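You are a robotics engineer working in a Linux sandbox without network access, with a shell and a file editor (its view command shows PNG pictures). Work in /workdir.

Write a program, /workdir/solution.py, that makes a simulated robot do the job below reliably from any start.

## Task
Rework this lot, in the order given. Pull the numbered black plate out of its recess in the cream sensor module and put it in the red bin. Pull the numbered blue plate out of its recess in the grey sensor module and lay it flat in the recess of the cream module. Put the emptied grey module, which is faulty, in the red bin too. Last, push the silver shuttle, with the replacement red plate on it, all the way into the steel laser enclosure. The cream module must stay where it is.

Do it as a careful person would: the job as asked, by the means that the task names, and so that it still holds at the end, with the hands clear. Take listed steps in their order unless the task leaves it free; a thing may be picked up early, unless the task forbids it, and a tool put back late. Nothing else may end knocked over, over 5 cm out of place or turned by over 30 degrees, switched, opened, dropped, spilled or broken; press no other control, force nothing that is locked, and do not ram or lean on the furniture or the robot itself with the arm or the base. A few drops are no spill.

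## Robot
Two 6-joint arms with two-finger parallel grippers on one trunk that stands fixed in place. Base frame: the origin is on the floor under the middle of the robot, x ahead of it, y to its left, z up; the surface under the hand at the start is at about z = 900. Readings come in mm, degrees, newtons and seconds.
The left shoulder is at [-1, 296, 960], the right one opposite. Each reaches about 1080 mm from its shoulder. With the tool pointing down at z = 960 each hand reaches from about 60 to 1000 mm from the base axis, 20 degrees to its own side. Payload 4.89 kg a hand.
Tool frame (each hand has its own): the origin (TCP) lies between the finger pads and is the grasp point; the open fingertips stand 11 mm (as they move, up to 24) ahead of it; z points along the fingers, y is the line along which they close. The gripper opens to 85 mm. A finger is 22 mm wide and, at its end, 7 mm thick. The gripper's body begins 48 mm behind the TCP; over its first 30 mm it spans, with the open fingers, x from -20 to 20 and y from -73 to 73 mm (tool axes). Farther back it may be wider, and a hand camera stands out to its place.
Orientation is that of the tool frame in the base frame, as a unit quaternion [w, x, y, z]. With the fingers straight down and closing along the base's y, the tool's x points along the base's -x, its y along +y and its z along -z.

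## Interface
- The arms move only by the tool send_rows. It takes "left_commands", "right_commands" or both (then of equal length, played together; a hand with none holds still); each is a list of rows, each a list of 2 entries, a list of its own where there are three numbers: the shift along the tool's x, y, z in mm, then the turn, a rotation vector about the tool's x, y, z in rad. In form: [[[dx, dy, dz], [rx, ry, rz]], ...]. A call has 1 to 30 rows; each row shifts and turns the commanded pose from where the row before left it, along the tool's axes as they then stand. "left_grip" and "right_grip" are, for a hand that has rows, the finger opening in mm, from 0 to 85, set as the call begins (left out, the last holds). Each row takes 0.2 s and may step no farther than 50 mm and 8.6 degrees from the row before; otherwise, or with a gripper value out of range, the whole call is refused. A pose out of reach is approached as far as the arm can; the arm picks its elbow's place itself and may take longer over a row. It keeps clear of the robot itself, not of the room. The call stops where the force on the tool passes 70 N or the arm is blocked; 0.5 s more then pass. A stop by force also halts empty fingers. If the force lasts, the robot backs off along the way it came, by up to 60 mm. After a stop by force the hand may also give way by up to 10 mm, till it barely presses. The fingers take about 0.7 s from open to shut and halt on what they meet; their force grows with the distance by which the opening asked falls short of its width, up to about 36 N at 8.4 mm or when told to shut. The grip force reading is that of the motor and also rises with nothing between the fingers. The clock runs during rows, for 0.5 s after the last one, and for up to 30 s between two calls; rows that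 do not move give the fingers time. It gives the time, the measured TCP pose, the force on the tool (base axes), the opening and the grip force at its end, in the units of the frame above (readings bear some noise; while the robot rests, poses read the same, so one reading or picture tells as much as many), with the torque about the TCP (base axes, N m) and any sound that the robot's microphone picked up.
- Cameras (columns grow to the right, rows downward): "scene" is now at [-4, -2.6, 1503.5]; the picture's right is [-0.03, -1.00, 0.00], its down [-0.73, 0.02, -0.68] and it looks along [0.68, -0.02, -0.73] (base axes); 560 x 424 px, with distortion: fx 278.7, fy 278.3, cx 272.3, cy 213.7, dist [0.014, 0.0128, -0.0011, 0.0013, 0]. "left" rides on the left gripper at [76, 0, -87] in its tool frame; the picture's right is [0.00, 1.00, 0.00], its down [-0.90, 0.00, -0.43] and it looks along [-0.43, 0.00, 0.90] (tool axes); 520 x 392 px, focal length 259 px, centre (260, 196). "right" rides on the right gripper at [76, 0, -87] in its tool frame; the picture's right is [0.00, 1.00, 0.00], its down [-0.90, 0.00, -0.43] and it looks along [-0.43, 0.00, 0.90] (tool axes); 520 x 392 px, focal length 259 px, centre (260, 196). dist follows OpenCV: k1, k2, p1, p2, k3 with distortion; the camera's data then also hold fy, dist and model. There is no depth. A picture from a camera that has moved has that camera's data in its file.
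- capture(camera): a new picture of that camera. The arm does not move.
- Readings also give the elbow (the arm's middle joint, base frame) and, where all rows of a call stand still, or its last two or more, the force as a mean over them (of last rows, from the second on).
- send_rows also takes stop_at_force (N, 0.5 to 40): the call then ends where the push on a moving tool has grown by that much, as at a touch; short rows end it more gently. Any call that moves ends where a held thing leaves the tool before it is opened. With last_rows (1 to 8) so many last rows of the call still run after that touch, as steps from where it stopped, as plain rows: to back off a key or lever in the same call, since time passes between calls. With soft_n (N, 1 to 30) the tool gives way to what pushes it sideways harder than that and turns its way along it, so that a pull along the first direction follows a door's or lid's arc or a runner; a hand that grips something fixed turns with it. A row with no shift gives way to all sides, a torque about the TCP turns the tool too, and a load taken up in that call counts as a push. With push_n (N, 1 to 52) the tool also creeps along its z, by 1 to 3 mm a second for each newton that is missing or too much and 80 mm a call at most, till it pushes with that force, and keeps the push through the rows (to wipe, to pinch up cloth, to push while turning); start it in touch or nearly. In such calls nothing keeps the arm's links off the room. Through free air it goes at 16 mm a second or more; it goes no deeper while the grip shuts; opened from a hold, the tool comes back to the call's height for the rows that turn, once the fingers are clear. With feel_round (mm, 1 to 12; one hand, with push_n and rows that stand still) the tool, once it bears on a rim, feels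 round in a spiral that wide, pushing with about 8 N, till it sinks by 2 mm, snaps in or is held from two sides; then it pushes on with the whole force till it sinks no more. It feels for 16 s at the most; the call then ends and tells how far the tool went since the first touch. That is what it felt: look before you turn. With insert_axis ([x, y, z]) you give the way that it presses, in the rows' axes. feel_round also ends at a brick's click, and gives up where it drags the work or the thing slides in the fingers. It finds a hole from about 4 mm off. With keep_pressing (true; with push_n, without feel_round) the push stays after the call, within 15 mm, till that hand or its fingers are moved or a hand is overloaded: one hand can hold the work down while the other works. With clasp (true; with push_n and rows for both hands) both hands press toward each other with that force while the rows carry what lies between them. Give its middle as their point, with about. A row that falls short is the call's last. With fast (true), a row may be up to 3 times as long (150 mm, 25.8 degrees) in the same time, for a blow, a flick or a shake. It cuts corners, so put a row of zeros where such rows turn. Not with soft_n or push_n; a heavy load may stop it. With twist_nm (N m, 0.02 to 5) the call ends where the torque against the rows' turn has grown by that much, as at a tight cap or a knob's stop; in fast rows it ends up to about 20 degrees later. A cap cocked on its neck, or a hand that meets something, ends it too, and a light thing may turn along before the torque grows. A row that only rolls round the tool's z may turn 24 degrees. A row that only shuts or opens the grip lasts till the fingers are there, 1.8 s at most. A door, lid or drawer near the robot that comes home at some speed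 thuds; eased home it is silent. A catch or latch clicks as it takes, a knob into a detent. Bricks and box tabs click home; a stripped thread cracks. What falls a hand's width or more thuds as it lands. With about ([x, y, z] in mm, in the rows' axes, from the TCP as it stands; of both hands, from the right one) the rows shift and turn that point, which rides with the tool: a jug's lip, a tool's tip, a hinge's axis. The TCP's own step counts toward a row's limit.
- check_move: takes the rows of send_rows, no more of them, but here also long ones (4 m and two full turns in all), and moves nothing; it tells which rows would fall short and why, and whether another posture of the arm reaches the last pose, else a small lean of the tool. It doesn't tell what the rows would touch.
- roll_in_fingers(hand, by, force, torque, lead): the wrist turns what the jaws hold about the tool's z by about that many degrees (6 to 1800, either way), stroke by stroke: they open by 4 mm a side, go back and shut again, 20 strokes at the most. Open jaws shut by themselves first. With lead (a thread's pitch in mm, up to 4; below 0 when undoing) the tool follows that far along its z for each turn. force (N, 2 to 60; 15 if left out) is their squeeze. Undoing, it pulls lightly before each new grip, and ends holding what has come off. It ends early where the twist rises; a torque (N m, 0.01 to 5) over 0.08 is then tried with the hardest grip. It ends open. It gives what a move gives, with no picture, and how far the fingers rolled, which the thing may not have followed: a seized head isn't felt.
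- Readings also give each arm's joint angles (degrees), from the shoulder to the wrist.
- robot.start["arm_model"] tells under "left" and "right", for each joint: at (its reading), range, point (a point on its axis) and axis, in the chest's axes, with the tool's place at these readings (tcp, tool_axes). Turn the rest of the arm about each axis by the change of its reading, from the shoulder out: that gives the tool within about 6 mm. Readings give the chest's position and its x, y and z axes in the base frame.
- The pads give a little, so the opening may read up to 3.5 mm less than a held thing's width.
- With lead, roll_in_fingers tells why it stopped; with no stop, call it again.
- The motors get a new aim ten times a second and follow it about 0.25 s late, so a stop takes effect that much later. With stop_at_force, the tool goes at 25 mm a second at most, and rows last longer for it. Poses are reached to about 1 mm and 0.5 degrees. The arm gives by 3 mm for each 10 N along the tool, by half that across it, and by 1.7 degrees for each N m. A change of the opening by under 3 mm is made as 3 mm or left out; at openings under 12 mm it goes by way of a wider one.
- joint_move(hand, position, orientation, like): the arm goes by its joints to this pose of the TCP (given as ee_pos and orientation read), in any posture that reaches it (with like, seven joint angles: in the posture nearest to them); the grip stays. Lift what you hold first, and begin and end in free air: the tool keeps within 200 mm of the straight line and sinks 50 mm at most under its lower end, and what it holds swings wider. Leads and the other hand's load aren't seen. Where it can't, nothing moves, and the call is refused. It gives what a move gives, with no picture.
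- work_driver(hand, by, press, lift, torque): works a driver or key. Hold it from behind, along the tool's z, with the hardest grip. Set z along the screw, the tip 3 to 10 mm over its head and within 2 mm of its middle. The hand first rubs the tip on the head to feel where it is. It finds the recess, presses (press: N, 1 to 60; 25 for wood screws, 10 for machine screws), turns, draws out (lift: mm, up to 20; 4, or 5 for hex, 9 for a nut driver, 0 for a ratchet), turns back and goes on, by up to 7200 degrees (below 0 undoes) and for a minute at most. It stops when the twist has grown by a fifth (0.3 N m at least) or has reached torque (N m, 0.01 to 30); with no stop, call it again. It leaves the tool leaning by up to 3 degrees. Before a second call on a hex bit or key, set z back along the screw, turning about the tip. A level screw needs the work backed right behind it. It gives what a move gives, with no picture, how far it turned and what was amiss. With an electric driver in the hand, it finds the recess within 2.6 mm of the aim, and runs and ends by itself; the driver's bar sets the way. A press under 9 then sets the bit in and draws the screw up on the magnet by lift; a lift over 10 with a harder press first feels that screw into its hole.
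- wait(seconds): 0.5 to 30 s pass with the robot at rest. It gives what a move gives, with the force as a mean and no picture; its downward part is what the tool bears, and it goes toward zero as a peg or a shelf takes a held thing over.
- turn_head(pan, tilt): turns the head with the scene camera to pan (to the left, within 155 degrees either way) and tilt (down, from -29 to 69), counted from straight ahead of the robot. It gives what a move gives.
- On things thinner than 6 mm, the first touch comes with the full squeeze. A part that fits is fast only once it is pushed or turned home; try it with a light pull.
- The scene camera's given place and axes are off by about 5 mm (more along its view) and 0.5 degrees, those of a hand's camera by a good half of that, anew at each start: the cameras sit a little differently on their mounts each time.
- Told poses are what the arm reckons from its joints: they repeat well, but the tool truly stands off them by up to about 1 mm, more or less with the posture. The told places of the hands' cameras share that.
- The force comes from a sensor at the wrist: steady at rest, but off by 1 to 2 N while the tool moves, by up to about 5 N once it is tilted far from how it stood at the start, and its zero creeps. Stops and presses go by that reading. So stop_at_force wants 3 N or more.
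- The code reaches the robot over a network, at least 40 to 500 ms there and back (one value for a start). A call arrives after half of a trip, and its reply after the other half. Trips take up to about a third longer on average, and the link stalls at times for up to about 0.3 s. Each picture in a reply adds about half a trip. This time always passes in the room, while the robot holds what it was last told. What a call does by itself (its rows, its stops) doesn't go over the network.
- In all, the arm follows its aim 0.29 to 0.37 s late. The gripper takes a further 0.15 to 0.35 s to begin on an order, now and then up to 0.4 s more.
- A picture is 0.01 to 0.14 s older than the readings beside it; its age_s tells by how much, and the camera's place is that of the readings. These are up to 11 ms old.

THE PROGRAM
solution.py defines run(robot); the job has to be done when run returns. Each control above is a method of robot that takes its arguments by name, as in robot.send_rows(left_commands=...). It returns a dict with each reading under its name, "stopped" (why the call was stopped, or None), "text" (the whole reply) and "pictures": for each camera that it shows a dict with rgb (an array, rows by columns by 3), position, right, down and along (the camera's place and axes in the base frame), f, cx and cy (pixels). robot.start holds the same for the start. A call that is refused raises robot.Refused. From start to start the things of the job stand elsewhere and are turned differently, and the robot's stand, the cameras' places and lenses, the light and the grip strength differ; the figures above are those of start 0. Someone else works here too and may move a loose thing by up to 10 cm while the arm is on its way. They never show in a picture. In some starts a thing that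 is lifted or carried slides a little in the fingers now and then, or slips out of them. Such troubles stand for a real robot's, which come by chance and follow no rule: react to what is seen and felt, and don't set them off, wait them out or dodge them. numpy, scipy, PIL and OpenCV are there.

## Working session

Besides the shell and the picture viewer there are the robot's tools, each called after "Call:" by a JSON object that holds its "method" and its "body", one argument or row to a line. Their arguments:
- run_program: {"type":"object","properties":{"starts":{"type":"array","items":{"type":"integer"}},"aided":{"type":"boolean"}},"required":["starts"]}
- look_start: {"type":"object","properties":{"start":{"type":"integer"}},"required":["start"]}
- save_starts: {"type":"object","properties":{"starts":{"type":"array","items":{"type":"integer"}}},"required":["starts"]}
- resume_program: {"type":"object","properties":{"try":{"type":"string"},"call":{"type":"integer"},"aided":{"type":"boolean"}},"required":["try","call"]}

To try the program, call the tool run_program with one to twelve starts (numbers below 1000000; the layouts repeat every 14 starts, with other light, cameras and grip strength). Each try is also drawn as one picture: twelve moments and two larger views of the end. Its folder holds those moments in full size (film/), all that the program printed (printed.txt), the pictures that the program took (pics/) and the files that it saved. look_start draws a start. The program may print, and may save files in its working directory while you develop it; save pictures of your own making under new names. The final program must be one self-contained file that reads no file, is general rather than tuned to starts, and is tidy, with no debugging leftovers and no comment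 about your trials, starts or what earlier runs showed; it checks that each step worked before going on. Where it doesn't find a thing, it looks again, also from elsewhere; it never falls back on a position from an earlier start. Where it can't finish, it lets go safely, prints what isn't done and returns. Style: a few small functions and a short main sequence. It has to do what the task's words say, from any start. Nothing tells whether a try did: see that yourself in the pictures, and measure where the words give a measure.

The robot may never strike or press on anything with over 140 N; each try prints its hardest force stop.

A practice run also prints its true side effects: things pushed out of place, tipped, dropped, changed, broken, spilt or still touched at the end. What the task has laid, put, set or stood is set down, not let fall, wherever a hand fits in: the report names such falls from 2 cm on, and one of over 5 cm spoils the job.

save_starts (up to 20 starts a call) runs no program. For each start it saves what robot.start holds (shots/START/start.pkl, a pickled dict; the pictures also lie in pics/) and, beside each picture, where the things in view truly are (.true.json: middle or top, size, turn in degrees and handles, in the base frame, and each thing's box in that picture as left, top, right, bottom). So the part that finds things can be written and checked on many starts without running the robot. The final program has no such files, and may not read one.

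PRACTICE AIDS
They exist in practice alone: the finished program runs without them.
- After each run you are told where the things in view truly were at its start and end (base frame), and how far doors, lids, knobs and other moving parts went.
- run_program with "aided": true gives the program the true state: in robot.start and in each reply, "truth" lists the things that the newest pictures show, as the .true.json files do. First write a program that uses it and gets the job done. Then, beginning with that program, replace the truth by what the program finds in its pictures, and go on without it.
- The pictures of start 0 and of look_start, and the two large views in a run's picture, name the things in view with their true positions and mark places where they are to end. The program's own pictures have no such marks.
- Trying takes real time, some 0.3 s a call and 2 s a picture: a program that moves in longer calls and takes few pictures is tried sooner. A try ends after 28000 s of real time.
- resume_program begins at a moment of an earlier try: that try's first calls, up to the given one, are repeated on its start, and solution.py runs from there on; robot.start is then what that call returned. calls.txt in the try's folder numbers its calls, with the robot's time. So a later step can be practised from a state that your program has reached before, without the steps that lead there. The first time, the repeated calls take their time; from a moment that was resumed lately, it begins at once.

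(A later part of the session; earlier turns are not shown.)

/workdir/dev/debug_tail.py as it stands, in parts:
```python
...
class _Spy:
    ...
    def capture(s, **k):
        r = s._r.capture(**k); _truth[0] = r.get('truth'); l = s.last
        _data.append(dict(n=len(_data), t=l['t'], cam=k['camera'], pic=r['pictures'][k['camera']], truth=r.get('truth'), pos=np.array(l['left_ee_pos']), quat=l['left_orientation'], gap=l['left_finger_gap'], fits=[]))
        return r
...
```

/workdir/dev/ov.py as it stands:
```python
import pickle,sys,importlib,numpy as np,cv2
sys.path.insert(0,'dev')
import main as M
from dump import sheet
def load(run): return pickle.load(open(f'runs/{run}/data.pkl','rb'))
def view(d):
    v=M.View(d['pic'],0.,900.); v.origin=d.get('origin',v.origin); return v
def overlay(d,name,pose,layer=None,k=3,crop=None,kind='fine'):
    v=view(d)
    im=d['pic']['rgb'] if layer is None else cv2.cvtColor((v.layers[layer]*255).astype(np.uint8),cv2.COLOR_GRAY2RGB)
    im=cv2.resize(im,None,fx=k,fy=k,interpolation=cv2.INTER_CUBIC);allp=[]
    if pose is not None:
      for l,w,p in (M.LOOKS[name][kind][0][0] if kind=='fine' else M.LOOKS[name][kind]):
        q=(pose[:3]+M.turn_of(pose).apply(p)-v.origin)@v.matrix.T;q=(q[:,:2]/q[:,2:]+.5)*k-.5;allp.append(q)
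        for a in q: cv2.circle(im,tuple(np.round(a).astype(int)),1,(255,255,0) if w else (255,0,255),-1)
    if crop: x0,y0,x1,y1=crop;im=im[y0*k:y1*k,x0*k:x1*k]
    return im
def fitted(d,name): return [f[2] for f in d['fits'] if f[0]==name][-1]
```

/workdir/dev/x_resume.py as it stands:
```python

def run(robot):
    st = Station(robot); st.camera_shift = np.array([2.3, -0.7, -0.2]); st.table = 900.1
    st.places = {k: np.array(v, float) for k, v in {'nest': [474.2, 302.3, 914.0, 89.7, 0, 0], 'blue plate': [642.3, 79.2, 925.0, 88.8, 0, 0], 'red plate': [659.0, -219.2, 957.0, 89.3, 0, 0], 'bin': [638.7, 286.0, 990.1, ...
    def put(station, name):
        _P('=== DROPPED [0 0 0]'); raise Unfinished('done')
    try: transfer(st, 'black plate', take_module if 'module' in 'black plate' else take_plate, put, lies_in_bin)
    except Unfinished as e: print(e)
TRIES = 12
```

```bash
cd /workdir && ls runs/041_start1010 && head -c 14000 runs/041_start1010/log.txt
```

```text
calls.txt
data.pkl
film
film.png
log.txt
pics
printed.txt
solution.py
   3.5 calibrate
  12.8   #1 fit black plate [424.3 248.5 923.5  90.3   0.5  -0.1] score 0.61 
  19.3   #2 fit black plate [424.2 254.1 923.2  90.1   0.1   0.2] score 0.67 
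  25.3     stop touch  [423.8 252.0 948.9] gap 20.0 F [-0.5, 0.0, 1.0]
  25.3 shift [ 2.8 -0.1 -0.7] table 899.7 {'nest': array([421.7, 252.5, 914.0,  90.2]), 'blue plate': array([600.1,  27.6, 904.0,  88.3]), 'bin': array([720.2, 149.8, 990.0,  86.5]), 'red plate': array([ 609.7, -264.0,  957.0,   89.1]), 'black plate': array([424.2, 251.3, 924.2,  90.3]), 'cream module': array([421.7, 252.5, 924.0,  90.2]), 'grey module': array([600.1,  27.6, 904.0,  88.3])}
  33.3   #3 fit bin [726.6 150.1 989.7 266.6   0.0   0.0] score 0.84 0.67 
  36.1   #4 fit black plate [424.1 250.7 923.6  90.2  -0.2   0.1] score 0.65 
  36.1 lies_in_bin black plate
  36.1 lies_in_bin -> False
  36.1   #4 fit cream module [424.3 251.6 924.2  90.1   0.0   0.0] score 0.60 0.60 
  36.1 make_room
  36.1 slide_plate black plate -1.0 7.5
  40.0   #5 fit black plate [424.5 250.5 924.4 -90.0  -0.1  -0.3] score 0.74 0.51 
  43.0     stop touch  [410.3 250.7 941.0] gap 56.3 F [-0.6, 0.2, 1.1]
  46.4   #6 fit black plate [416.8 251.5 924.5 -89.8  -0.1  -0.2] score 0.67 0.67 
  46.4 slide_plate -> True
  51.0   #7 fit bin [726.6 150.2 989.7 266.5   0.0   0.0] score 0.81 0.67 
  54.0   #8 fit black plate [416.4 252.2 924.0 -89.6  -0.8   0.9] score 0.62 
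  54.0 lies_in_bin black plate
  54.0 lies_in_bin -> False
  54.0   #8 fit cream module [424.4 251.7 924.2 -89.9   0.0   0.0] score 0.60 0.60 
  54.0 make_room
  54.0 slide_plate black plate -1.0 7.5
  58.1   #9 fit black plate [416.6 251.6 924.5 -89.8  -0.1  -0.0] score 0.74 0.74 
  58.1 slide_plate -> True
  58.1 rock_out 921.5134951749287 -1.0 8
  61.1     stop touch  [415.7 251.7 937.1] gap 56.3 F [-0.2, 0.4, 0.6]
  68.8     hold True gap 49.7 tip 928.0
  70.5     stop stopped in row 2 (left hand): the held thing left the tool; the comman  [412.2 251.6 960.1] gap 7.6 F [-48.4, 1.4, 29.0]
  70.5 rock_out RAISED Slipped()
  74.8   #10 fit bin [726.8 150.1 989.7 266.4   0.0   0.0] score 0.82 0.66 
  77.9   #11 fit black plate None score 0.37 0.00 
  77.9   #11 fit black plate [475.3 253.1 912.9  90.1  -1.0  26.0] score 0.45 0.45 0.15 0.00 
  80.4   #12 fit black plate None score 0.47 
  80.4   #12 fit black plate [475.0 252.7 912.2  90.0  -0.5  25.8] score 0.47 0.47 0.47 0.34 
  80.4 lies_in_bin black plate
  80.4 lies_in_bin -> False
  80.4   #12 fit cream module None score 0.19 0.00 
  80.4   #12 fit grey module None score 0.35 0.31 
  80.4 push_flat black plate -0.9765617441961818 True
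  91.3     stop touch  [442.3 253.4 949.8] gap 0.0 F [-0.7, -1.1, 1.4]
 101.3 push_flat -> True
 106.6   #13 fit bin [726.8 150.2 989.7 266.6   0.0   0.0] score 0.80 0.67 
 109.2   #14 fit black plate None score 0.64 0.17 
 109.2   #14 fit black plate [497.8 252.6 901.1  89.9   0.2   3.2] score 0.45 0.36 0.17 0.11 
 111.6   #15 fit black plate None score 0.52 
 111.6   #15 fit black plate [497.0 252.1 901.3  89.9  -0.7   1.4] score 0.52 0.52 0.44 0.10 
 111.6 lies_in_bin black plate
 111.6 lies_in_bin -> False
 111.6   #15 fit cream module None score 0.12 0.11 
 111.6   #15 fit grey module None score 0.32 0.26 
 111.6 push_clear black plate 0
 122.8     stop touch  [488.9 181.7 923.8] gap 0.0 F [-0.6, -0.6, 0.5]
 127.9 push_clear -> True
 132.2   #16 fit bin [727.0 150.0 989.7 266.6   0.0   0.0] score 0.79 0.68 
 135.0   #17 fit black plate None score 0.56 
 135.0   #17 fit black plate [503.5 332.6 900.6  92.2   0.3   0.7] score 0.56 0.45 0.19 0.03 
 137.2   #18 fit black plate None score 0.55 
 137.2   #18 fit black plate [503.9 332.4 900.4  91.8   0.2   0.9] score 0.55 0.55 0.25 0.09 
 137.2 lies_in_bin black plate
 137.2 lies_in_bin -> False
 137.2   #18 fit cream module None score 0.16 0.11 
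 137.2   #18 fit grey module None score 0.33 0.25 
 137.2 push_clear black plate 0
 146.0     stop stopped in row 22 (left hand): the force on the tool passed its limit   [484.9 403.6 945.0] gap 0.0 F [1.1, 0.0, 1.2]
 146.0 push_clear -> True
 150.4   #19 fit bin [726.7 150.1 989.7 266.5   0.0   0.0] score 0.80 0.66 
 153.1   #20 fit black plate None score 0.56 
 153.1   #20 fit black plate [503.9 332.4 900.3  91.8   0.2  -0.1] score 0.56 0.56 0.32 0.14 
 153.1 lies_in_bin black plate
 153.1 lies_in_bin -> False
 153.1   #20 fit cream module None score 0.17 0.11 
 153.1   #20 fit grey module None score 0.33 0.25 
 153.1 pinch_up black plate
 164.0     stop touch  [503.9 331.2 920.9] gap 58.3 F [-0.3, -0.2, 1.3]
 166.5     hold True gap 50.0 tip 901.4
 170.2 pinch_up -> True
 170.2 put_in_bin black plate
 170.2 beside_bin black plate
 173.1   #21 foot 1.0 [ 1.3  1.5  0.0 -0.1] hand [581.1 202.3 975.6]
 173.1   #21 fit black plate [581.5 203.3 954.7 -93.5  -1.4  -0.1] score 0.74 0.74 
 182.3     stop touch  [727.7 150.7 927.6] gap 50.0 F [-0.3, -0.5, 0.8]
 189.3   #22 fit bin [726.7 150.3 989.7 266.6   0.0   0.0] score 0.81 0.67 
 193.0   #23 fit black plate None score 0.49 
 193.0   #23 fit black plate [726.1 150.5 905.1  -3.2  -1.3   0.5] score 0.49 0.49 0.43 0.28 
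 193.0 lies_in_bin black plate
 193.0 lies_in_bin -> True
 197.3   #24 fit bin [726.6 149.8 989.7 266.5   0.0   0.0] score 0.81 0.67 
 199.7   #25 fit blue plate None score 0.40 
 199.7   #25 fit blue plate [589.9  30.7 926.6  90.1  -0.7  -3.4] score 0.57 0.54 0.37 0.29 
 199.7 lies_in_recess blue plate
 199.7   #25 fit cream module None score 0.18 0.14 
 199.7   #25 fit grey module [590.3  31.2 926.2  90.3   0.0   0.0] score 0.70 0.70 
 199.7 lies_in_recess -> False
 199.7   #25 fit cream module None score 0.18 0.18 
 199.7   #25 fit grey module [590.3  31.2 926.2  90.3   0.0   0.0] score 0.70 0.70 
 199.7 make_room
 203.4   #26 fit bin [726.9 150.0 989.7 266.6   0.0   0.0] score 0.80 0.68 
 203.4 slide_bin 82
 203.4 slide_bin -> False
 205.7 slide_plate blue plate -1.0 7.5
 209.2   #27 fit blue plate [589.5  29.9 927.1 -90.0  -0.0  -0.2] score 0.67 0.67 
 212.2     stop touch  [575.6  29.9 943.1] gap 56.3 F [-0.4, -0.1, 0.6]
 215.6   #28 fit blue plate [583.4  30.8 926.8 -90.0   0.1   0.1] score 0.59 0.59 
 215.6 slide_plate -> True
 219.7   #29 fit bin [726.6 149.5 989.7 266.6   0.0   0.0] score 0.78 0.68 
 222.2   #30 fit blue plate [583.0  31.1 925.8 -89.9   1.3  -0.1] score 0.61 
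 222.2 lies_in_recess blue plate
 222.2   #30 fit cream module None score 0.22 0.22 
 222.2   #30 fit grey module [589.6  30.8 926.2 -89.9   0.0   0.0] score 0.76 0.76 
 222.2 lies_in_recess -> False
 222.2   #30 fit cream module None score 0.22 0.22 
 222.2   #30 fit grey module [589.6  30.8 926.2 -90.0   0.0   0.0] score 0.76 0.76 
 222.2 make_room
 225.4   #31 fit bin [726.9 149.7 989.7 266.6   0.0   0.0] score 0.81 0.68 
 225.4 slide_bin 82
 225.4 slide_bin -> False
 227.8 slide_plate blue plate -1.0 7.5
 231.6   #32 fit blue plate [583.4  31.0 926.8 -90.0   0.0  -0.1] score 0.68 0.68 
 231.6 slide_plate -> True
 231.6 rock_out 923.8101929996349 -1.0 11
 234.9     stop touch  [579.8  30.7 937.3] gap 56.3 F [-0.1, 0.0, 0.6]
 242.6     hold True gap 50.0 tip 923.6
 243.9 rock_out -> True
 243.9 lay_in_recess blue plate
 248.5   #33 fit blue plate [424.9 250.7 950.9 -90.0   0.1  -2.1] score 0.73 0.73 
 250.9     stop touch  [425.1 252.0 954.1] gap 50.0 F [0.8, -0.1, 1.2]
 256.7   #34 fit bin [726.8 150.1 989.7 266.6   0.0   0.0] score 0.80 0.66 
 259.6   #35 fit blue plate [436.5 251.8 927.3 -86.1   2.2 -14.5] score 0.58 
 260.9   #36 fit blue plate None score 0.55 
 260.9   #36 fit blue plate [436.4 251.6 926.3 -85.9   1.3 -11.9] score 0.55 0.55 0.53 0.10 
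 260.9 lies_in_recess blue plate
 260.9   #36 fit cream module [423.2 251.8 924.2 -90.4   0.0   0.0] score 0.50 0.50 
 260.9 lies_in_recess -> False
 260.9   #36 fit cream module [423.2 251.8 924.2 -90.4   0.0   0.0] score 0.50 0.50 
 260.9 make_room
 260.9 pinch_up blue plate
 270.4     stop touch  [437.2 248.5 952.5] gap 58.3 F [0.2, -0.1, 0.8]
 270.4 pinch_up -> False
 274.5   #37 fit bin [726.8 150.1 989.7 266.6   0.0   0.0] score 0.79 0.67 
 277.5   #38 fit blue plate None score 0.57 
 277.5   #38 fit blue plate [436.6 251.4 926.1 -85.8   1.3 -11.8] score 0.57 0.57 0.55 0.10 
 277.5 lies_in_recess blue plate
 277.5   #38 fit cream module [423.4 251.6 924.2 -90.3   0.0   0.0] score 0.51 0.51 
 277.5 lies_in_recess -> False
 277.5   #38 fit cream module [423.5 251.6 924.2 -90.3   0.0   0.0] score 0.51 0.51 
 277.5 make_room
 277.5 pinch_up blue plate
 286.6     stop touch  [437.0 249.1 952.3] gap 58.3 F [-0.1, 0.1, 0.5]
 286.6 pinch_up -> False
 290.7   #39 fit bin [726.8 150.2 989.7 266.7   0.0   0.0] score 0.79 0.67 
 293.8   #40 fit blue plate None score 0.55 
 293.8   #40 fit blue plate [436.2 251.7 927.4 -85.9   1.9 -13.4] score 0.55 0.55 0.53 0.26 
 293.8 lies_in_recess blue plate
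 293.8   #40 fit cream module [423.0 251.8 924.2 -90.3   0.0   0.0] score 0.50 0.50 
 293.8 lies_in_recess -> False
 293.8   #40 fit cream module [423.0 251.8 924.2 -90.3   0.0   0.0] score 0.50 0.50 
 293.8 make_room
 293.8 pinch_up blue plate
 303.0     stop touch  [436.9 248.6 952.3] gap 58.3 F [-0.3, -0.4, 0.6]
 303.0 pinch_up -> False
 307.2   #41 fit bin [726.7 149.8 989.7 266.7   0.0   0.0] score 0.81 0.67 
 310.1   #42 fit blue plate None score 0.54 
 310.1   #42 fit blue plate [436.6 251.5 926.4 -85.8   1.5 -12.6] score 0.54 0.54 0.46 0.10 
 310.1 lies_in_recess blue plate
 310.1   #42 fit cream module [423.6 251.7 924.2 -90.2   0.0   0.0] score 0.52 0.52 
 310.1 lies_in_recess -> False
 310.1   #42 fit cream module [423.6 251.7 924.2 -90.2   0.0   0.0] score 0.52 0.52 
 310.1 make_room
 310.1 pinch_up blue plate
 319.0     stop touch  [436.9 249.0 952.2] gap 58.3 F [0.2, 0.1, 0.6]
 319.0 pinch_up -> False
 323.1   #43 fit bin [726.7 150.0 989.7 266.6   0.0   0.0] score 0.81 0.68 
 326.0   #44 fit blue plate None score 0.57 
 326.0   #44 fit blue plate [436.9 251.4 926.1 -85.7   1.2 -11.8] score 0.57 0.57 0.55 0.11 
 326.0 lies_in_recess blue plate
 326.0   #44 fit cream module [423.8 251.7 924.2 -90.1   0.0   0.0] score 0.51 0.51 
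 326.0 lies_in_recess -> False
 326.0   #44 fit cream module [423.8 251.7 924.2 -90.1   0.0   0.0] score 0.51 0.51 
 326.0 make_room
 326.0 pinch_up blue plate
 335.3     stop touch  [437.5 249.5 952.3] gap 58.3 F [-0.3, 0.0, 0.6]
 335.3 pinch_up -> False
 339.4   #45 fit bin [726.6 150.2 989.7 266.7   0.0   0.0] score 0.82 0.67 
 342.3   #46 fit blue plate None score 0.55 
 342.3   #46 fit blue plate [436.6 251.6 926.3 -85.6   1.1 -12.0] score 0.55 0.55 0.47 0.10 
 342.3 lies_in_recess blue plate
 342.3   #46 fit cream module [423.4 251.7 924.2 -90.1   0.0   0.0] score 0.51 0.51 
 342.3 lies_in_recess -> False
 342.3   #46 fit cream module [423.4 251.7 924.2 -90.2   0.0   0.0] score 0.51 0.51 
 342.3 make_room
 342.3 pinch_up blue plate
 350.7     stop touch  [436.9 248.8 952.6] gap 58.3 F [0.2, -0.3, 0.7]
 350.7 pinch_up -> False
 354.9   #47 fit bin [726.9 150.0 989.7 266.7   0.0   0.0] score 0.80 0.67 
 357.7   #48 fit blue plate None score 0.55 
 357.7   #48 fit blue plate [436.8 251.6 927.0 -85.6   1.9 -12.9] score 0.55 0.55 0.54 0.11 
 357.7 lies_in_recess blue plate
 357.7   #48 fit cream module [423.8 251.7 924.2 -90.0   0.0   0.0] score 0.49 0.49 
 357.7 lies_in_recess -> False
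 357.7   #48 fit cream module [423.8 251.7 924.2 -90.0   0.0   0.0] score 0.49 0.49 
 357.7 make_room
 357.7 pinch_up blue plate
 367.0     stop touch  [437.4 248.0 952.2] gap 58.3 F [0.1, -0.5, 0.9]
 367.0 pinch_up -> False
 371.2   #49 fit bin [726.6 149.9 989.7 266.6   0.0   0.0] score 0.79 0.68 
 374.0   #50 fit blue plate None score 0.56 
 374.0   #50 fit blue plate [436.8 251.6 926.6 -85.5   1.6 -12.1] score 0.56 0.56 0.54 0.20 
 374.0 lies_in_recess blue plate
 374.0   #50 fit cream module [423.4 251.8 924.2 -90.2   0.0   0.0] score 0.50 0.50 
 374.0 lies_in_recess -> False
 374.0   #50 fit cream module [423.4 251.8 924.2 -90.2   0.0   0.0] score 0.50 0.50 
 374.0 make_room
 374.0 pinch_up blue plate
 382.4     stop touch  [437.6 248.5 952.2] gap 58.3 F [-0.2, -0.3, 0.7]
 382.4 pinch_up -> False
 386.5   #51 fit bin [726.8 150.2 989.7 266.7   0.0   0.0] score 0.81 0.66 
 389.4   #52 fit blue plate None score 0.55 
 389.4   #52 fit blue plate [436.9 251.5 925.9 -85.5   1.0 -11.9] score 0.55 0.55 0.47 0.08 
 389.4 lies_in_recess blue plate
 389.4   #52 fit cream module [423.6 251.6 924.2 -90.1   0.0   0.0] score 0.51 0.51 
 389.4 lies_in_recess -> False
 389.4   #52 fit cream module [423.6 251.6 924.2 -90.1   0.0   0.0] score 0.51 0.51 
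 389.4 make_room
 389.4 pinch_up blue plate
 398.7     stop touch  [438.2 249.3 952.2] gap 58.3 F [0.0, -0.3, 0.4]
 398.7 pinch_up -> False
 402.8   #53 fit bin [726.9 149.8 989.7 266.6   0.0   0.0] score 0.81 0.66 
 405.7   #54 fit blue plate None score 0.56 
 405.7   #54 fit blue plate [437.0 251.8 927.0 -85.5   2.0 -13.2] score 0.56 0.56 0.54 0.10 
 405.7 lies_in_recess blue plate
 405.7   #54 fit cream module [423.9 251.8 924.2 -90.1   0.0   0.0] score 0.51 0.51 
 405.7 lies_in_recess -> False
 405.7   #54 fit cream module [423.9 251.8 924.2 -90.1   0.0   0.0] score 0.51 0.51 
 405.7 make_room
 405.7 pinch_up blue plate
 415.0     stop touch  [437.7 248.8 952.2] gap 58.3 F [0.3, -0.3, 0.7]
 415.0 pinch_up -> False
 419.2   #55 fit bin [727.0 150.1 989.7 266.7   0.0   0.0] score 0.82 0.65 
 422.2   #56 fit blue plate None score 0.55 
 422.2   #56 fit blue plate [436.9 251.3 926.4 -85.5   1.5 -12.6] score 0.55 0.55 0.54 0.12 
 422.2 lies_in_recess blue plate
 422.2   #56 fit cream module [423.7 251.5 924.2 -90.1   0.0   0.0] score 0.51 0.51 
 422.2 lies_in_recess -> False
 422.2   #56 fit cream module [423.7 251.5 924.2 -90.0   0.0   0.0] score 0.51 0.51 
 422.2 make_room
 422.2 pinch_up blue plate
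 431.4     stop touch  [437.4 247.5 952.2] gap 58.3 F [0.0, -0.2, 0.6]
 431.4 pinch_up -> False
 435.5   #57 fit bin [726.6 149.7 989.7 266.7   0.0   0.0] score 0.79 0.66 
 438.4   #58 fit blue plate None score 0.55 
 438.4   #58 fit blue 
```

View /workdir/runs/041_start1010/film.png

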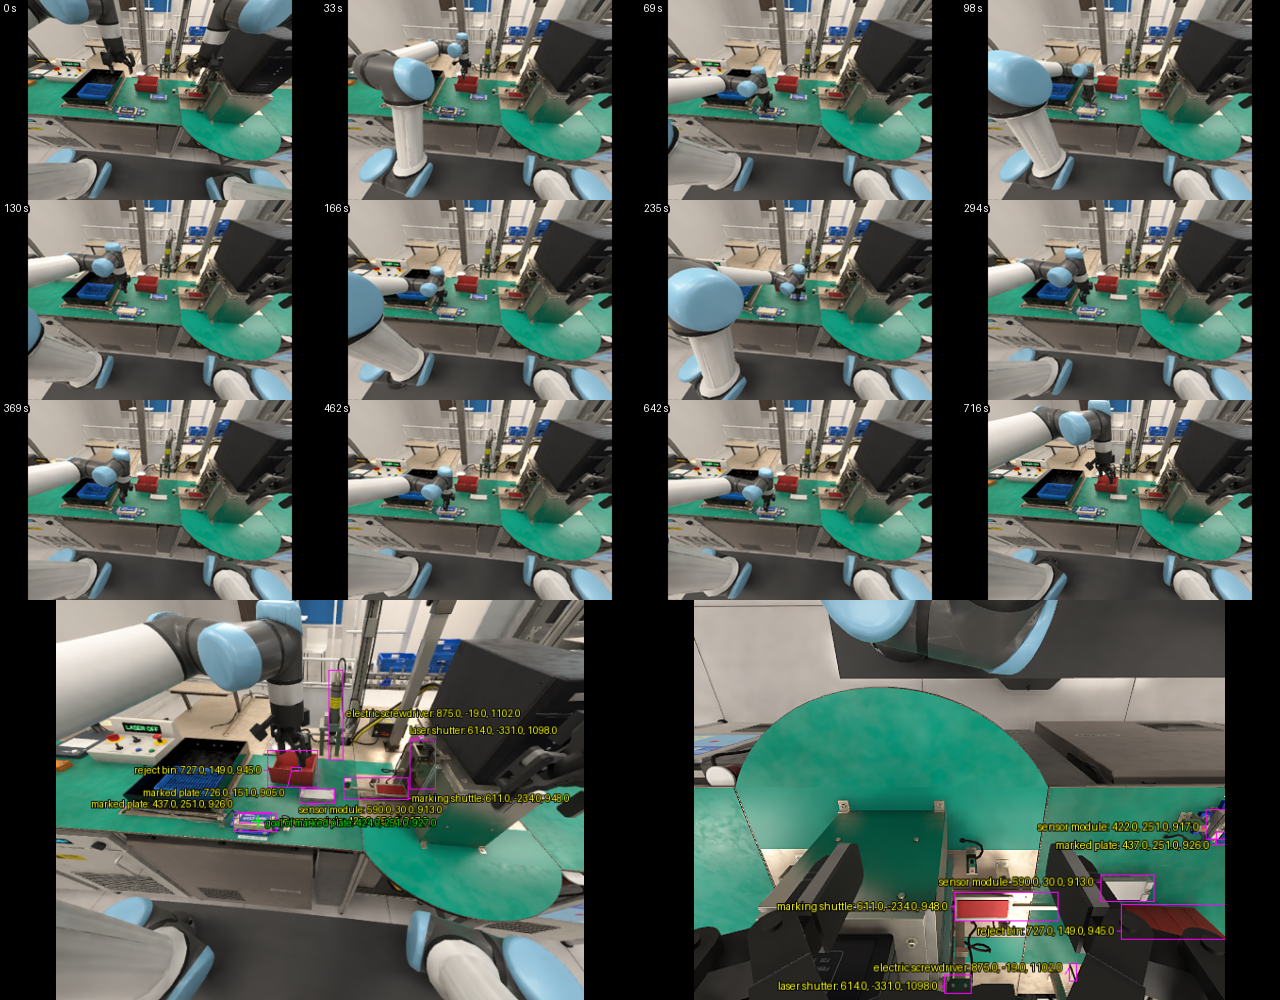

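```bash
cd /workdir && cat /tmp/v.py; python /tmp/v.py 041_start1010#9 041_start1010#11 041_start1010#15 041_start1010#18 041_start1010#33 041_start1010#36; sed -n 1,80p runs/041_start1010/calls.txt | cut -c1-200; cat runs/041_start1010/printed.txt
```

```text
import sys; sys.path.insert(0,'dev')
from ov import *
ims=[]
for a in sys.argv[1:]:
    run,n=a.split('#'); d=load(run)[int(n)]
    im=d['pic']['rgb'].copy(); cv2.putText(im,a,(5,20),0,.7,(255,255,0),2); ims.append(im)
while len(ims)%3: ims.append(ims[0]*0)
cv2.imwrite('pics/v.png',np.vstack([np.hstack(ims[i:i+3]) for i in range(0,len(ims),3)])[:,:,::-1])
1 2.1 s send_rows
2 3.5 s send_rows
3 3.6 s capture
4 12.8 s send_rows
5 12.8 s capture
6 16.1 s send_rows
7 19.3 s send_rows
8 19.4 s capture
9 21.8 s send_rows
10 23.4 s send_rows
11 25.3 s send_rows
12 27.0 s send_rows
13 30.0 s send_rows
14 33.3 s send_rows
15 33.3 s capture
16 36.1 s send_rows
17 36.1 s capture
18 38.4 s send_rows
19 40.0 s send_rows
20 40.1 s capture
21 41.4 s send_rows
22 43.0 s send_rows
23 43.9 s send_rows
24 45.4 s send_rows
25 46.4 s send_rows
26 46.5 s capture
27 48.4 s send_rows
28 51.0 s send_rows
29 51.1 s capture
30 54.0 s send_rows
31 54.0 s capture
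32 56.4 s send_rows
33 58.1 s send_rows
34 58.1 s capture
35 59.4 s send_rows
36 61.1 s send_rows
37 62.9 s send_rows
38 64.0 s send_rows
39 65.2 s send_rows
40 67.3 s send_rows
41 68.8 s send_rows
42 70.5 s send_rows
43 72.2 s send_rows
44 74.8 s send_rows
45 74.8 s capture
46 77.9 s send_rows
47 78.0 s capture
48 80.4 s send_rows
49 80.5 s capture
50 85.2 s send_rows
51 89.5 s send_rows
52 91.3 s send_rows
53 98.0 s send_rows
54 101.3 s send_rows
55 103.1 s send_rows
56 106.6 s send_rows
57 106.6 s capture
58 109.2 s send_rows
59 109.3 s capture
60 111.6 s send_rows
61 111.6 s capture
62 115.2 s send_rows
63 120.3 s send_rows
64 122.8 s send_rows
65 123.6 s send_rows
66 127.9 s send_rows
67 130.0 s send_rows
68 132.2 s send_rows
69 132.3 s capture
70 135.0 s send_rows
71 135.0 s capture
72 137.2 s send_rows
73 137.2 s capture
74 140.9 s send_rows
75 146.0 s send_rows
76 147.7 s send_rows
77 150.4 s send_rows
78 150.4 s capture
79 153.1 s send_rows
80 153.1 s capture
Stopped: the blue plate could not be put in its place. Not done: blue plate into the cream module; grey module into the bin; shuttle into the enclosure.
```

View /workdir/pics/v.png

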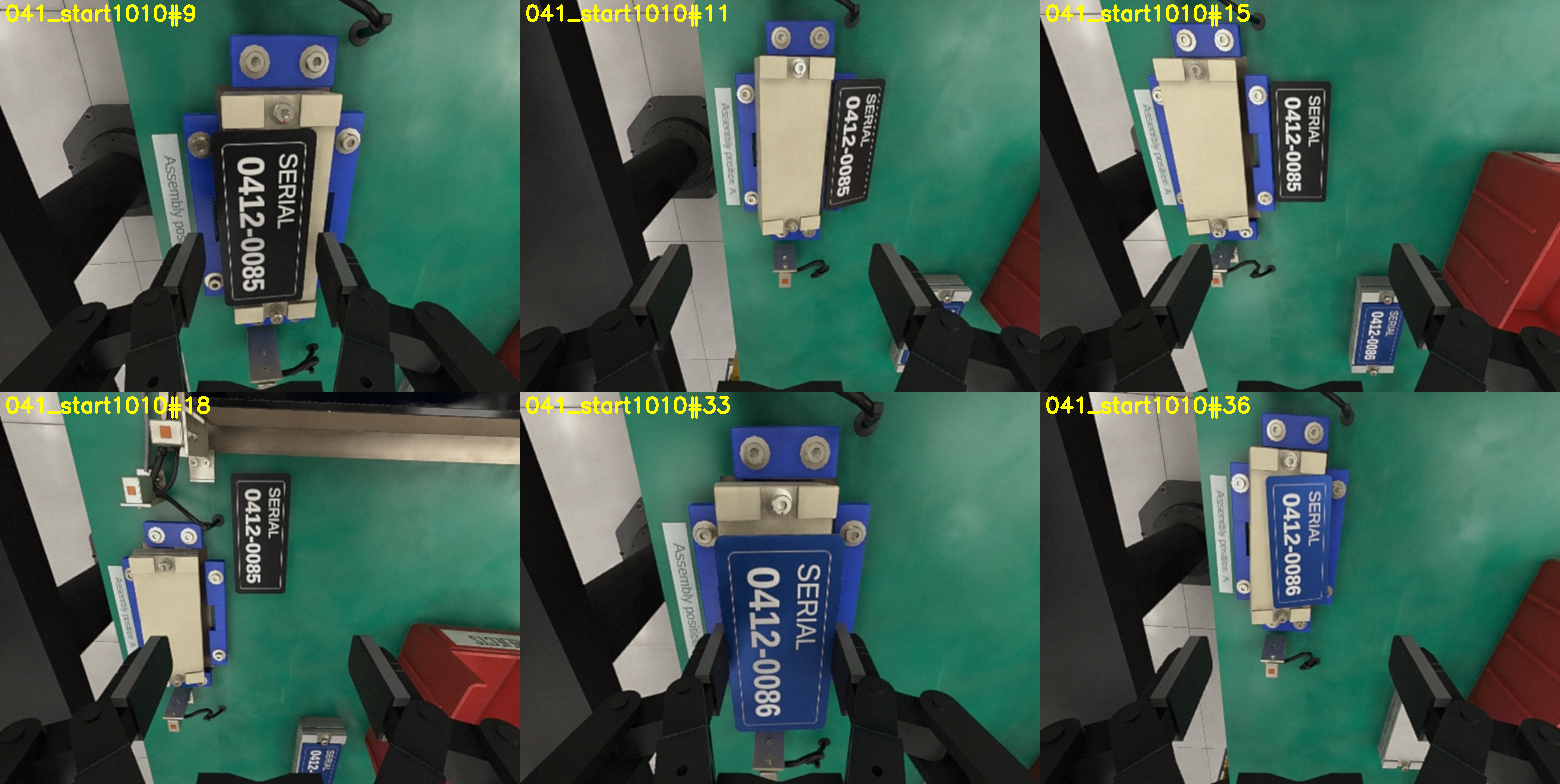

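```bash
cd /workdir && cat dev/debug_tail.py | head -120; cat dev/mkresume.py; cat > solution.py <<'EOF'
def run(robot):
    print(robot.start['text'])
    robot.capture(camera='left')
EOF
```

```text
# ================= development wrapper =================
import pickle as _pk, functools as _ft, traceback as _tb
_log = open('log.txt', 'w'); _data = []; _t = [0.0]; _truth = [None]
np.set_printoptions(precision=1, suppress=True, floatmode='fixed', linewidth=200)
def _P(*a): print(f'{_t[0]:6.1f}', *a, file=_log, flush=True)
class _Spy:
    def __init__(s, r): s._r = r; s.start = s.last = r.start; s.Refused = r.Refused
    def send_rows(s, **k):
        r = s.last = s._r.send_rows(**k); _t[0] = r['t']
        h = [l.strip() for l in r['text'].split('\n') if 'heard' in l]
        if r['stopped'] or h: _P('    stop' if r['stopped'] else '    sound', (r['stopped'] or '')[:70] if 'as was asked' not in (r['stopped'] or '') else 'touch', h or '', np.array(r['left_ee_pos']), 'gap', r['left_finger_gap'], 'F', r['left_ft_force'])
        return r
    def capture(s, **k):
        r = s._r.capture(**k); _truth[0] = r.get('truth'); l = s.last
        _data.append(dict(n=len(_data), t=l['t'], cam=k['camera'], pic=r['pictures'][k['camera']], truth=r.get('truth'), pos=np.array(l['left_ee_pos']), quat=l['left_orientation'], gap=l['left_finger_gap'], fits=[]))
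        return r
    def __getattr__(s, n): return getattr(s._r, n)
_TN = {'black plate': ('marked plate', 1.5), 'blue plate': ('marked plate', 1.5), 'cream module': ('sensor module', 13.5), 'grey module': ('sensor module', 13.5), 'bin': ('reject bin', 45), 'red plate': ('blank plate', 2)}
_fit, _refine = View.fit, View.refine
def _refine2(self, *a, **k):
    o = _refine(self, *a, **k); self.scores = getattr(self, 'scores', []) + [o[0]]
    if k.get('rounds') == 3: _data[-1]['foot'] = (a[0], a[1].copy(), o); _data[-1]['origin'] = self.origin; _P(f'  #{len(_data) - 1} foot', round(float(o[0]), 2), (o[1] - a[1])[:4], 'hand', _data[-1]['pos'])
    return o
def _fit2(self, name, guesses, **k):
    self.scores = []; p = _fit(self, name, guesses, **k); e = ''
    _data[-1]['origin'] = self.origin; _data[-1]['fits'].append((name, [g.copy() for g in guesses], None if p is None else p.copy()))
    ts = [t for t in (_truth[0] or []) if t['name'] == _TN[name][0]]
    if p is not None and ts:
        t = min(ts, key=lambda t: np.linalg.norm(p[:3] - t['centre']))
        e = f"err {p[:3] - t['centre'] - UP * _TN[name][1]} yaw {wrap(p[3] - t['yaw'] - 90 * (name == 'bin')):.1f} tilt {t['tilt']}"
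    _P(f'  #{len(_data) - 1} fit', name, p, 'score', ' '.join(f'{x:.2f}' for x in sorted(self.scores)[::-1][:4]), e)
    return p
View.fit, View.refine = _fit2, _refine2
def _trace(f):
    @_ft.wraps(f)
    def g(*a, **k):
        _P(f.__name__, *[x for x in a if isinstance(x, (str, int, float, np.bool_))])
        try: o = f(*a, **k)
        except Exception as e: _P(f.__name__, 'RAISED', repr(e)); raise
        if isinstance(o, (bool, np.bool_)): _P(f.__name__, '->', o)
        if f.__name__ == 'calibrate': _P('shift', a[0].camera_shift, 'table', round(a[0].table, 1), {k: v[:4] for k, v in a[0].places.items()})
        return o
    return g
for _n in 'calibrate push_flat push_clear make_room slide_bin slide_plate rock_out pinch_up take_module put_in_bin beside_bin lay_in_recess lies_in_bin lies_in_recess push_shuttle withdraw'.split():
    if _n in globals(): globals()[_n] = _trace(globals()[_n])
_th = Arm.take_hold
def _th2(arm, *a):
    g0 = arm.grip; seen = []
    def g(x): g0(x); seen.append(arm.gap)
    arm.grip = g
    try: o = _th(arm, *a)
    finally: del arm.grip
    _P('    hold', bool(o), 'gap', seen[0], 'tip', round(arm.tip_height(), 1)); return o
Arm.take_hold = _th2
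_run = run
def run(robot):
    try: _run(_Spy(robot))
    except Exception: _P(_tb.format_exc()); raise
    finally: _pk.dump(_data, open('data.pkl', 'wb'))
# usage: mkresume.py RUN TIME  -> writes dev/x_resume.py that goes on with the transfer of the thing last handled; prints the call number
import sys,re,pickle,numpy as np
run,t=sys.argv[1],float(sys.argv[2]); L=open(f'/workdir/runs/{run}/log.txt').read()
line=[l for l in L.split('\n') if ' shift ' in l][0]
shift=[float(x) for x in re.search(r'shift \[(.*?)\]',line).group(1).split()]; table=float(re.search(r'table (\S+)',line).group(1))
places={k:[float(x) for x in v.split(',')]+[0,0] for k,v in re.findall(r"'([a-z ]+)': array\(\[(.*?)\]",line)}
last=None
for d in pickle.load(open(f'/workdir/runs/{run}/data.pkl','rb')):
    if d['t']>t+1: break
    for n,g,p in d['fits']:
        if p is not None: places[n]=[round(float(x),1) for x in p]
name=sys.argv[3]
call=[l.split() for l in open(f'/workdir/runs/{run}/calls.txt')]; n=max(int(c[0]) for c in call if float(c[1])<=t+1 and c[3]=='capture')
open('/workdir/dev/x_resume.py','w').write(f'''
def run(robot):
    st = Station(robot); st.camera_shift = np.array({shift}); st.table = {table}
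    st.places = {{k: np.array(v, float) for k, v in {places}.items()}}
    def put(station, name):
        _P('=== DROPPED [0 0 0]'); raise Unfinished('done')
    try: transfer(st, '{name}', take_module if 'module' in '{name}' else take_plate, put, lies_in_bin)
    except Unfinished as e: print(e)
TRIES = {sys.argv[4] if len(sys.argv)>4 else 10}
''')
print('call',n)
```

Call:
{"method": "resume_program", "body": {
  "try": "041_start1010",
  "call": 39,
  "aided": true
}}

```text
start 1010: the program ran to its end; ended at 65 s after 1 calls; force stops 0; side effects: module is still touched; marked is still touched; picture: runs/042_start1010/film.png
truly, at the start (base frame, mm): marked plate middle [425.0, 251.0, 923.0], turned -90.0 degrees; reject bin middle [727.0, 149.0, 945.0], turned 176.0 degrees; marked plate middle [590.0, 30.0, 925.0], turned -90.0 degrees; recess of the cream module top [425.0, 251.0, 922.0], turned -90.0 degrees; sensor module middle [590.0, 30.0, 913.0], turned -90.0 degrees; marking shuttle middle [611.0, -234.0, 948.0], slid to 150.0 (shut 0.0, open 150.0); sensor module middle [425.0, 251.0, 911.0], turned -90.0 degrees; laser shutter middle [614.0, -331.0, 1098.0], slid to 99.2 (shut 0.0, open 100.0); right lid screw of the cream module middle [425.0, 187.0, 928.0], turned to 0.0 degrees (shut 0.0, open 1800.0); blank plate middle [610.0, -270.0, 955.0], turned -90.0 degrees
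truly, at the end (base frame, mm): marked plate middle [425.0, 252.0, 928.0], turned -90.0 degrees; reject bin middle [727.0, 149.0, 945.0], turned 176.0 degrees; marked plate middle [590.0, 30.0, 925.0], turned -90.0 degrees; recess of the cream module top [427.0, 251.0, 923.0], turned -90.0 degrees; sensor module middle [590.0, 30.0, 913.0], turned -90.0 degrees; marking shuttle middle [611.0, -234.0, 948.0], slid to 150.0 (shut 0.0, open 150.0); sensor module middle [427.0, 251.0, 913.0], turned -90.0 degrees; left lid screw of the cream module middle [428.0, 315.0, 929.0], turned to 0.0 degrees (shut 0.0, open 1800.0); right lid screw of the cream module middle [428.0, 187.0, 929.0], turned to 0.0 degrees (shut 0.0, open 1800.0); blue slotted tray middle [597.0, 567.0, 930.0], turned -90.0 degrees; black feed box middle [679.0, 587.0, 935.0], turned -90.0 degrees; laser shutter middle [614.0, -331.0, 1098.0], slid to 99.2 (shut 0.0, open 100.0)
truly, parts that move: marking shuttle slides from 0 (shut) to 150 (open) mm: 150 at the start, 150 to 150 on the way, 150 at the end; laser shutter slides from 0 (shut) to 100 (open) mm: 99.2 at the start, 99.2 to 99.2 on the way, 99.2 at the end; right lid screw of the cream module turns from 0 (shut) to 1800 (open) degrees: 0 at the start, 0 to 0 on the way, 0 at the end; left lid screw of the cream module turns from 0 (shut) to 1800 (open) degrees: 0 at the start, 0 to 0 on the way, 0 at the end
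t: 65.2
left_ee_pos: [425.2, 251.5, 943.0]
left_orientation: [-0.005, 0.708, 0.706, -0.004]
left_ft_force: [-16.4, 1.9, 7.6]
left_moment: [0.03, 0.23, -0.05]
left_finger_gap: 50.0
left_gripper_force: 9.0
left_joint angles: [5.3, -7.7, 0.0, 127.6, 119.1, 90.0, -84.8]
left_elbow: [2.0, 418.0, 1381.0]
right_ee_pos: [229.1, -320.1, 1279.9]
right_orientation: [0.001, -0.001, 1.0, 0.0]
right_ft_force: [-0.4, -0.1, -0.1]
right_moment: [0.04, -0.04, -0.01]
right_finger_gap: 85.1
right_gripper_force: 0.0
right_joint angles: [-12.4, -39.5, 0.0, 92.9, 53.4, 90.0, -12.4]
right_elbow: [-202.9, -355.1, 1288.0]
left joints allow a turn about the tool's z of: [90.0, -260.0]
chest position: [-0.5, -0.0, 960.0]
chest axes: [[1.0, 0.0, 0.0006], [0.0, 1.0, 0.0], [-0.0006, 0.0, 1.0]]
head pan, tilt: [5.2, 46.4]
```

Call:
{"method": "resume_program", "body": {
  "try": "041_start1010",
  "call": 40,
  "aided": true
}}

```text
start 1010: the program ran to its end; ended at 67 s after 1 calls; force stops 0; side effects: module is still touched; marked is still touched; picture: runs/043_start1010/film.png
truly, at the start (base frame, mm): marked plate middle [425.0, 251.0, 923.0], turned -90.0 degrees; reject bin middle [727.0, 149.0, 945.0], turned 176.0 degrees; marked plate middle [590.0, 30.0, 925.0], turned -90.0 degrees; recess of the cream module top [425.0, 251.0, 922.0], turned -90.0 degrees; sensor module middle [590.0, 30.0, 913.0], turned -90.0 degrees; marking shuttle middle [611.0, -234.0, 948.0], slid to 150.0 (shut 0.0, open 150.0); sensor module middle [425.0, 251.0, 911.0], turned -90.0 degrees; laser shutter middle [614.0, -331.0, 1098.0], slid to 99.2 (shut 0.0, open 100.0); right lid screw of the cream module middle [425.0, 187.0, 928.0], turned to 0.0 degrees (shut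 0.0, open 1800.0); blank plate middle [610.0, -270.0, 955.0], turned -90.0 degrees
truly, at the end (base frame, mm): marked plate middle [428.0, 252.0, 930.0], turned -90.0 degrees; reject bin middle [727.0, 149.0, 945.0], turned 176.0 degrees; marked plate middle [590.0, 30.0, 925.0], turned -90.0 degrees; recess of the cream module top [429.0, 251.0, 926.0], turned -90.0 degrees; sensor module middle [590.0, 30.0, 913.0], turned -90.0 degrees; marking shuttle middle [611.0, -234.0, 948.0], slid to 150.0 (shut 0.0, open 150.0); sensor module middle [427.0, 251.0, 916.0], turned -90.0 degrees; left lid screw of the cream module middle [430.0, 315.0, 932.0], turned to 0.0 degrees (shut 0.0, open 1800.0); right lid screw of the cream module middle [430.0, 187.0, 932.0], turned to 0.0 degrees (shut 0.0, open 1800.0); blue slotted tray middle [597.0, 567.0, 930.0], turned -90.0 degrees; black feed box middle [679.0, 587.0, 935.0], turned -90.0 degrees; laser shutter middle [614.0, -331.0, 1098.0], slid to 99.2 (shut 0.0, open 100.0)
truly, parts that move: marking shuttle slides from 0 (shut) to 150 (open) mm: 150 at the start, 150 to 150 on the way, 150 at the end; laser shutter slides from 0 (shut) to 100 (open) mm: 99.2 at the start, 99.2 to 99.2 on the way, 99.2 at the end; right lid screw of the cream module turns from 0 (shut) to 1800 (open) degrees: 0 at the start, 0 to 0 on the way, 0 at the end; left lid screw of the cream module turns from 0 (shut) to 1800 (open) degrees: 0 at the start, 0 to 0 on the way, 0 at the end
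t: 67.3
left_ee_pos: [430.6, 251.5, 944.6]
left_orientation: [-0.049, 0.705, 0.706, -0.049]
left_ft_force: [-12.9, -0.5, 21.2]
left_mean force: [-13.95, 0.22, 21.71]
left_moment: [0.0, -0.22, -0.26]
left_finger_gap: 53.6
left_gripper_force: 16.3
left_joint angles: [4.7, -3.5, 0.0, 121.9, 110.3, 89.3, -85.2]
left_elbow: [33.1, 414.9, 1383.9]
right_ee_pos: [229.0, -320.2, 1279.9]
right_orientation: [0.001, -0.001, 1.0, 0.0]
right_ft_force: [-0.3, -0.1, 0.2]
right_mean force: [-0.27, -0.09, 0.09]
right_moment: [0.01, -0.04, -0.01]
right_finger_gap: 85.1
right_gripper_force: 0.1
right_joint angles: [-12.4, -39.5, 0.0, 92.9, 53.4, 90.0, -12.4]
right_elbow: [-203.0, -355.1, 1288.1]
left joints allow a turn about the tool's z of: [90.0, -260.0]
chest position: [-0.6, -0.2, 960.1]
chest axes: [[1.0, 0.0, 0.0007], [0.0, 1.0, 0.0002], [-0.0007, -0.0002, 1.0]]
head pan, tilt: [5.2, 46.4]
```

Call:
{"method": "resume_program", "body": {
  "try": "041_start1010",
  "call": 41,
  "aided": true
}}

```text
start 1010: the program ran to its end; ended at 69 s after 1 calls; force stops 0; side effects: module is still touched; marked is still touched; picture: runs/044_start1010/film.png
truly, at the start (base frame, mm): marked plate middle [425.0, 251.0, 923.0], turned -90.0 degrees; reject bin middle [727.0, 149.0, 945.0], turned 176.0 degrees; marked plate middle [590.0, 30.0, 925.0], turned -90.0 degrees; recess of the cream module top [425.0, 251.0, 922.0], turned -90.0 degrees; sensor module middle [590.0, 30.0, 913.0], turned -90.0 degrees; marking shuttle middle [611.0, -234.0, 948.0], slid to 150.0 (shut 0.0, open 150.0); sensor module middle [425.0, 251.0, 911.0], turned -90.0 degrees; laser shutter middle [614.0, -331.0, 1098.0], slid to 99.2 (shut 0.0, open 100.0); right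 lid screw of the cream module middle [425.0, 187.0, 928.0], turned to 0.0 degrees (shut 0.0, open 1800.0); blank plate middle [610.0, -270.0, 955.0], turned -90.0 degrees
truly, at the end (base frame, mm): marked plate middle [428.0, 252.0, 931.0], turned -90.0 degrees; reject bin middle [727.0, 149.0, 945.0], turned 176.0 degrees; marked plate middle [590.0, 30.0, 925.0], turned -90.0 degrees; recess of the cream module top [429.0, 251.0, 926.0], turned -90.0 degrees; sensor module middle [590.0, 30.0, 913.0], turned -90.0 degrees; marking shuttle middle [611.0, -234.0, 948.0], slid to 150.0 (shut 0.0, open 150.0); sensor module middle [427.0, 251.0, 916.0], turned -90.0 degrees; left lid screw of the cream module middle [430.0, 315.0, 932.0], turned to 0.0 degrees (shut 0.0, open 1800.0); right lid screw of the cream module middle [430.0, 187.0, 932.0], turned to 0.0 degrees (shut 0.0, open 1800.0); blue slotted tray middle [597.0, 567.0, 930.0], turned -90.0 degrees; black feed box middle [679.0, 587.0, 935.0], turned -90.0 degrees; laser shutter middle [614.0, -331.0, 1098.0], slid to 99.2 (shut 0.0, open 100.0)
truly, parts that move: marking shuttle slides from 0 (shut) to 150 (open) mm: 150 at the start, 150 to 150 on the way, 150 at the end; laser shutter slides from 0 (shut) to 100 (open) mm: 99.2 at the start, 99.2 to 99.2 on the way, 99.2 at the end; right lid screw of the cream module turns from 0 (shut) to 1800 (open) degrees: 0 at the start, 0 to 0 on the way, 0 at the end; left lid screw of the cream module turns from 0 (shut) to 1800 (open) degrees: 0 at the start, 0 to 0 on the way, 0 at the end
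t: 68.8
left_ee_pos: [429.5, 251.5, 946.0]
left_orientation: [-0.048, 0.705, 0.706, -0.048]
left_ft_force: [-15.6, -0.5, 27.1]
left_mean force: [-14.53, -0.42, 24.55]
left_moment: [0.08, -0.21, 0.0]
left_finger_gap: 49.7
left_gripper_force: 26.8
left_joint angles: [4.8, -3.9, 0.0, 122.1, 110.3, 89.3, -85.2]
left_elbow: [31.1, 414.9, 1383.9]
right_ee_pos: [228.8, -320.3, 1279.9]
right_orientation: [0.001, -0.001, 1.0, 0.0]
right_ft_force: [-0.3, 0.1, 0.1]
right_mean force: [-0.2, -0.1, 0.05]
right_moment: [-0.03, -0.02, 0.0]
right_finger_gap: 85.1
right_gripper_force: 0.1
right_joint angles: [-12.4, -39.5, 0.0, 92.9, 53.4, 90.0, -12.4]
right_elbow: [-203.0, -355.1, 1288.1]
left joints allow a turn about the tool's z of: [90.0, -260.0]
chest position: [-0.7, -0.2, 960.1]
chest axes: [[1.0, 0.0, 0.0008], [0.0, 1.0, 0.0002], [-0.0008, -0.0002, 1.0]]
head pan, tilt: [5.2, 46.4]
```

```bash
cd /workdir && ls shots | head -50; python - <<'EOF'
import json,glob
for s in range(14):
    T={}
    for f in glob.glob(f'shots/{s}/**/*.true.json',recursive=True):
        d=json.load(open(f))
        items=d if isinstance(d,list) else d.get('things',d)
        for t in items: T.setdefault(t['name'],[]).append(t)
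    if s==0: print(T.keys()); print(T.get('black feed box'), T.get('blue slotted tray'))
    def c(n): 
        return [ (t.get('centre') or t.get('top'), t.get('yaw')) for t in T.get(n,[])[:1]]
    print(s, 'cream',c('recess of the cream module'),'box',c('black feed box'),'bin',c('reject bin'))
EOF
```

```text
0
1
10
11
12
13
2
3
4
5
6
7
8
9
dict_keys(['marked plate', 'reject bin', 'recess of the cream module', 'sensor module', 'marking shuttle', 'laser shutter', 'blank plate'])
None None
0 cream [([425.0, 201.0, 922.0], -90.0)] box [] bin [([748.0, 214.0, 945.0], -176.0)]
1 cream [([425.0, 251.0, 922.0], -90.0)] box [] bin [([756.0, 272.0, 945.0], -64.0)]
2 cream [([425.0, 251.0, 922.0], -90.0)] box [] bin [([727.0, 149.0, 945.0], 176.0)]
3 cream [([425.0, 251.0, 922.0], -90.0)] box [] bin [([785.0, 136.0, 945.0], 19.0)]
4 cream [([425.0, 251.0, 922.0], -90.0)] box [] bin [([737.0, 283.0, 945.0], -80.0)]
5 cream [([425.0, 201.0, 922.0], -90.0)] box [] bin [([730.0, 235.0, 945.0], 58.0)]
6 cream [([475.0, 201.0, 922.0], -90.0)] box [] bin [([807.0, 261.0, 945.0], 88.0)]
7 cream [([475.0, 301.0, 922.0], -90.0)] box [] bin [([702.0, 280.0, 945.0], 167.0)]
8 cream [([425.0, 251.0, 922.0], -90.0)] box [] bin [([619.0, 240.0, 945.0], -41.0)]
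9 cream [([425.0, 251.0, 922.0], -90.0)] box [] bin [([633.0, 259.0, 945.0], -103.0)]
10 cream [([425.0, 251.0, 922.0], -90.0)] box [] bin [([740.0, 219.0, 945.0], 103.0)]
11 cream [([425.0, 201.0, 922.0], -90.0)] box [] bin [([757.0, 157.0, 945.0], -142.0)]
12 cream [([475.0, 251.0, 922.0], -90.0)] box [] bin [([752.0, 286.0, 945.0], 133.0)]
13 cream [([475.0, 251.0, 922.0], -90.0)] box [] bin [([641.0, 247.0, 945.0], 71.0)]
```

```bash
cd /workdir && ls runs/041_start1010/film runs/041_start1010/pics | head -60; python - <<'EOF'
import cv2,glob,numpy as np
f=sorted(glob.glob('/workdir/shots/2/**/*_left.png',recursive=True))+sorted(glob.glob('/workdir/shots/2/**/*_scene.png',recursive=True))
print(f)
ims=[cv2.resize(cv2.imread(x),(840,636),interpolation=cv2.INTER_CUBIC) for x in f[:2]]
cv2.imwrite('/workdir/pics/v2.png',np.hstack(ims))
EOF
```

```text
runs/041_start1010/film:
00_0s.png
01_33s.png
02_69s.png
03_98s.png
04_130s.png
05_166s.png
06_235s.png
07_294s.png
08_369s.png
09_462s.png
10_642s.png
11_716s.png

runs/041_start1010/pics:
000_left.json
000_left.png
000_right.json
000_right.png
000_scene.json
000_scene.png
003_left.json
003_left.png
006_left.json
006_left.png
010_left.json
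010_left.png
019_left.json
019_left.png
021_left.json
021_left.png
025_left.json
025_left.png
032_left.json
032_left.png
036_left.json
036_left.png
038_left.json
038_left.png
042_left.json
042_left.png
056_left.json
056_left.png
058_left.json
058_left.png
061_left.json
061_left.png
072_left.json
072_left.png
074_left.json
074_left.png
076_left.json
076_left.png
087_left.json
087_left.png
089_left.json
089_left.png
092_left.json
092_left.png
098_left.json
['/workdir/shots/2/pics/000_left.png', '/workdir/shots/2/pics/000_scene.png']
```

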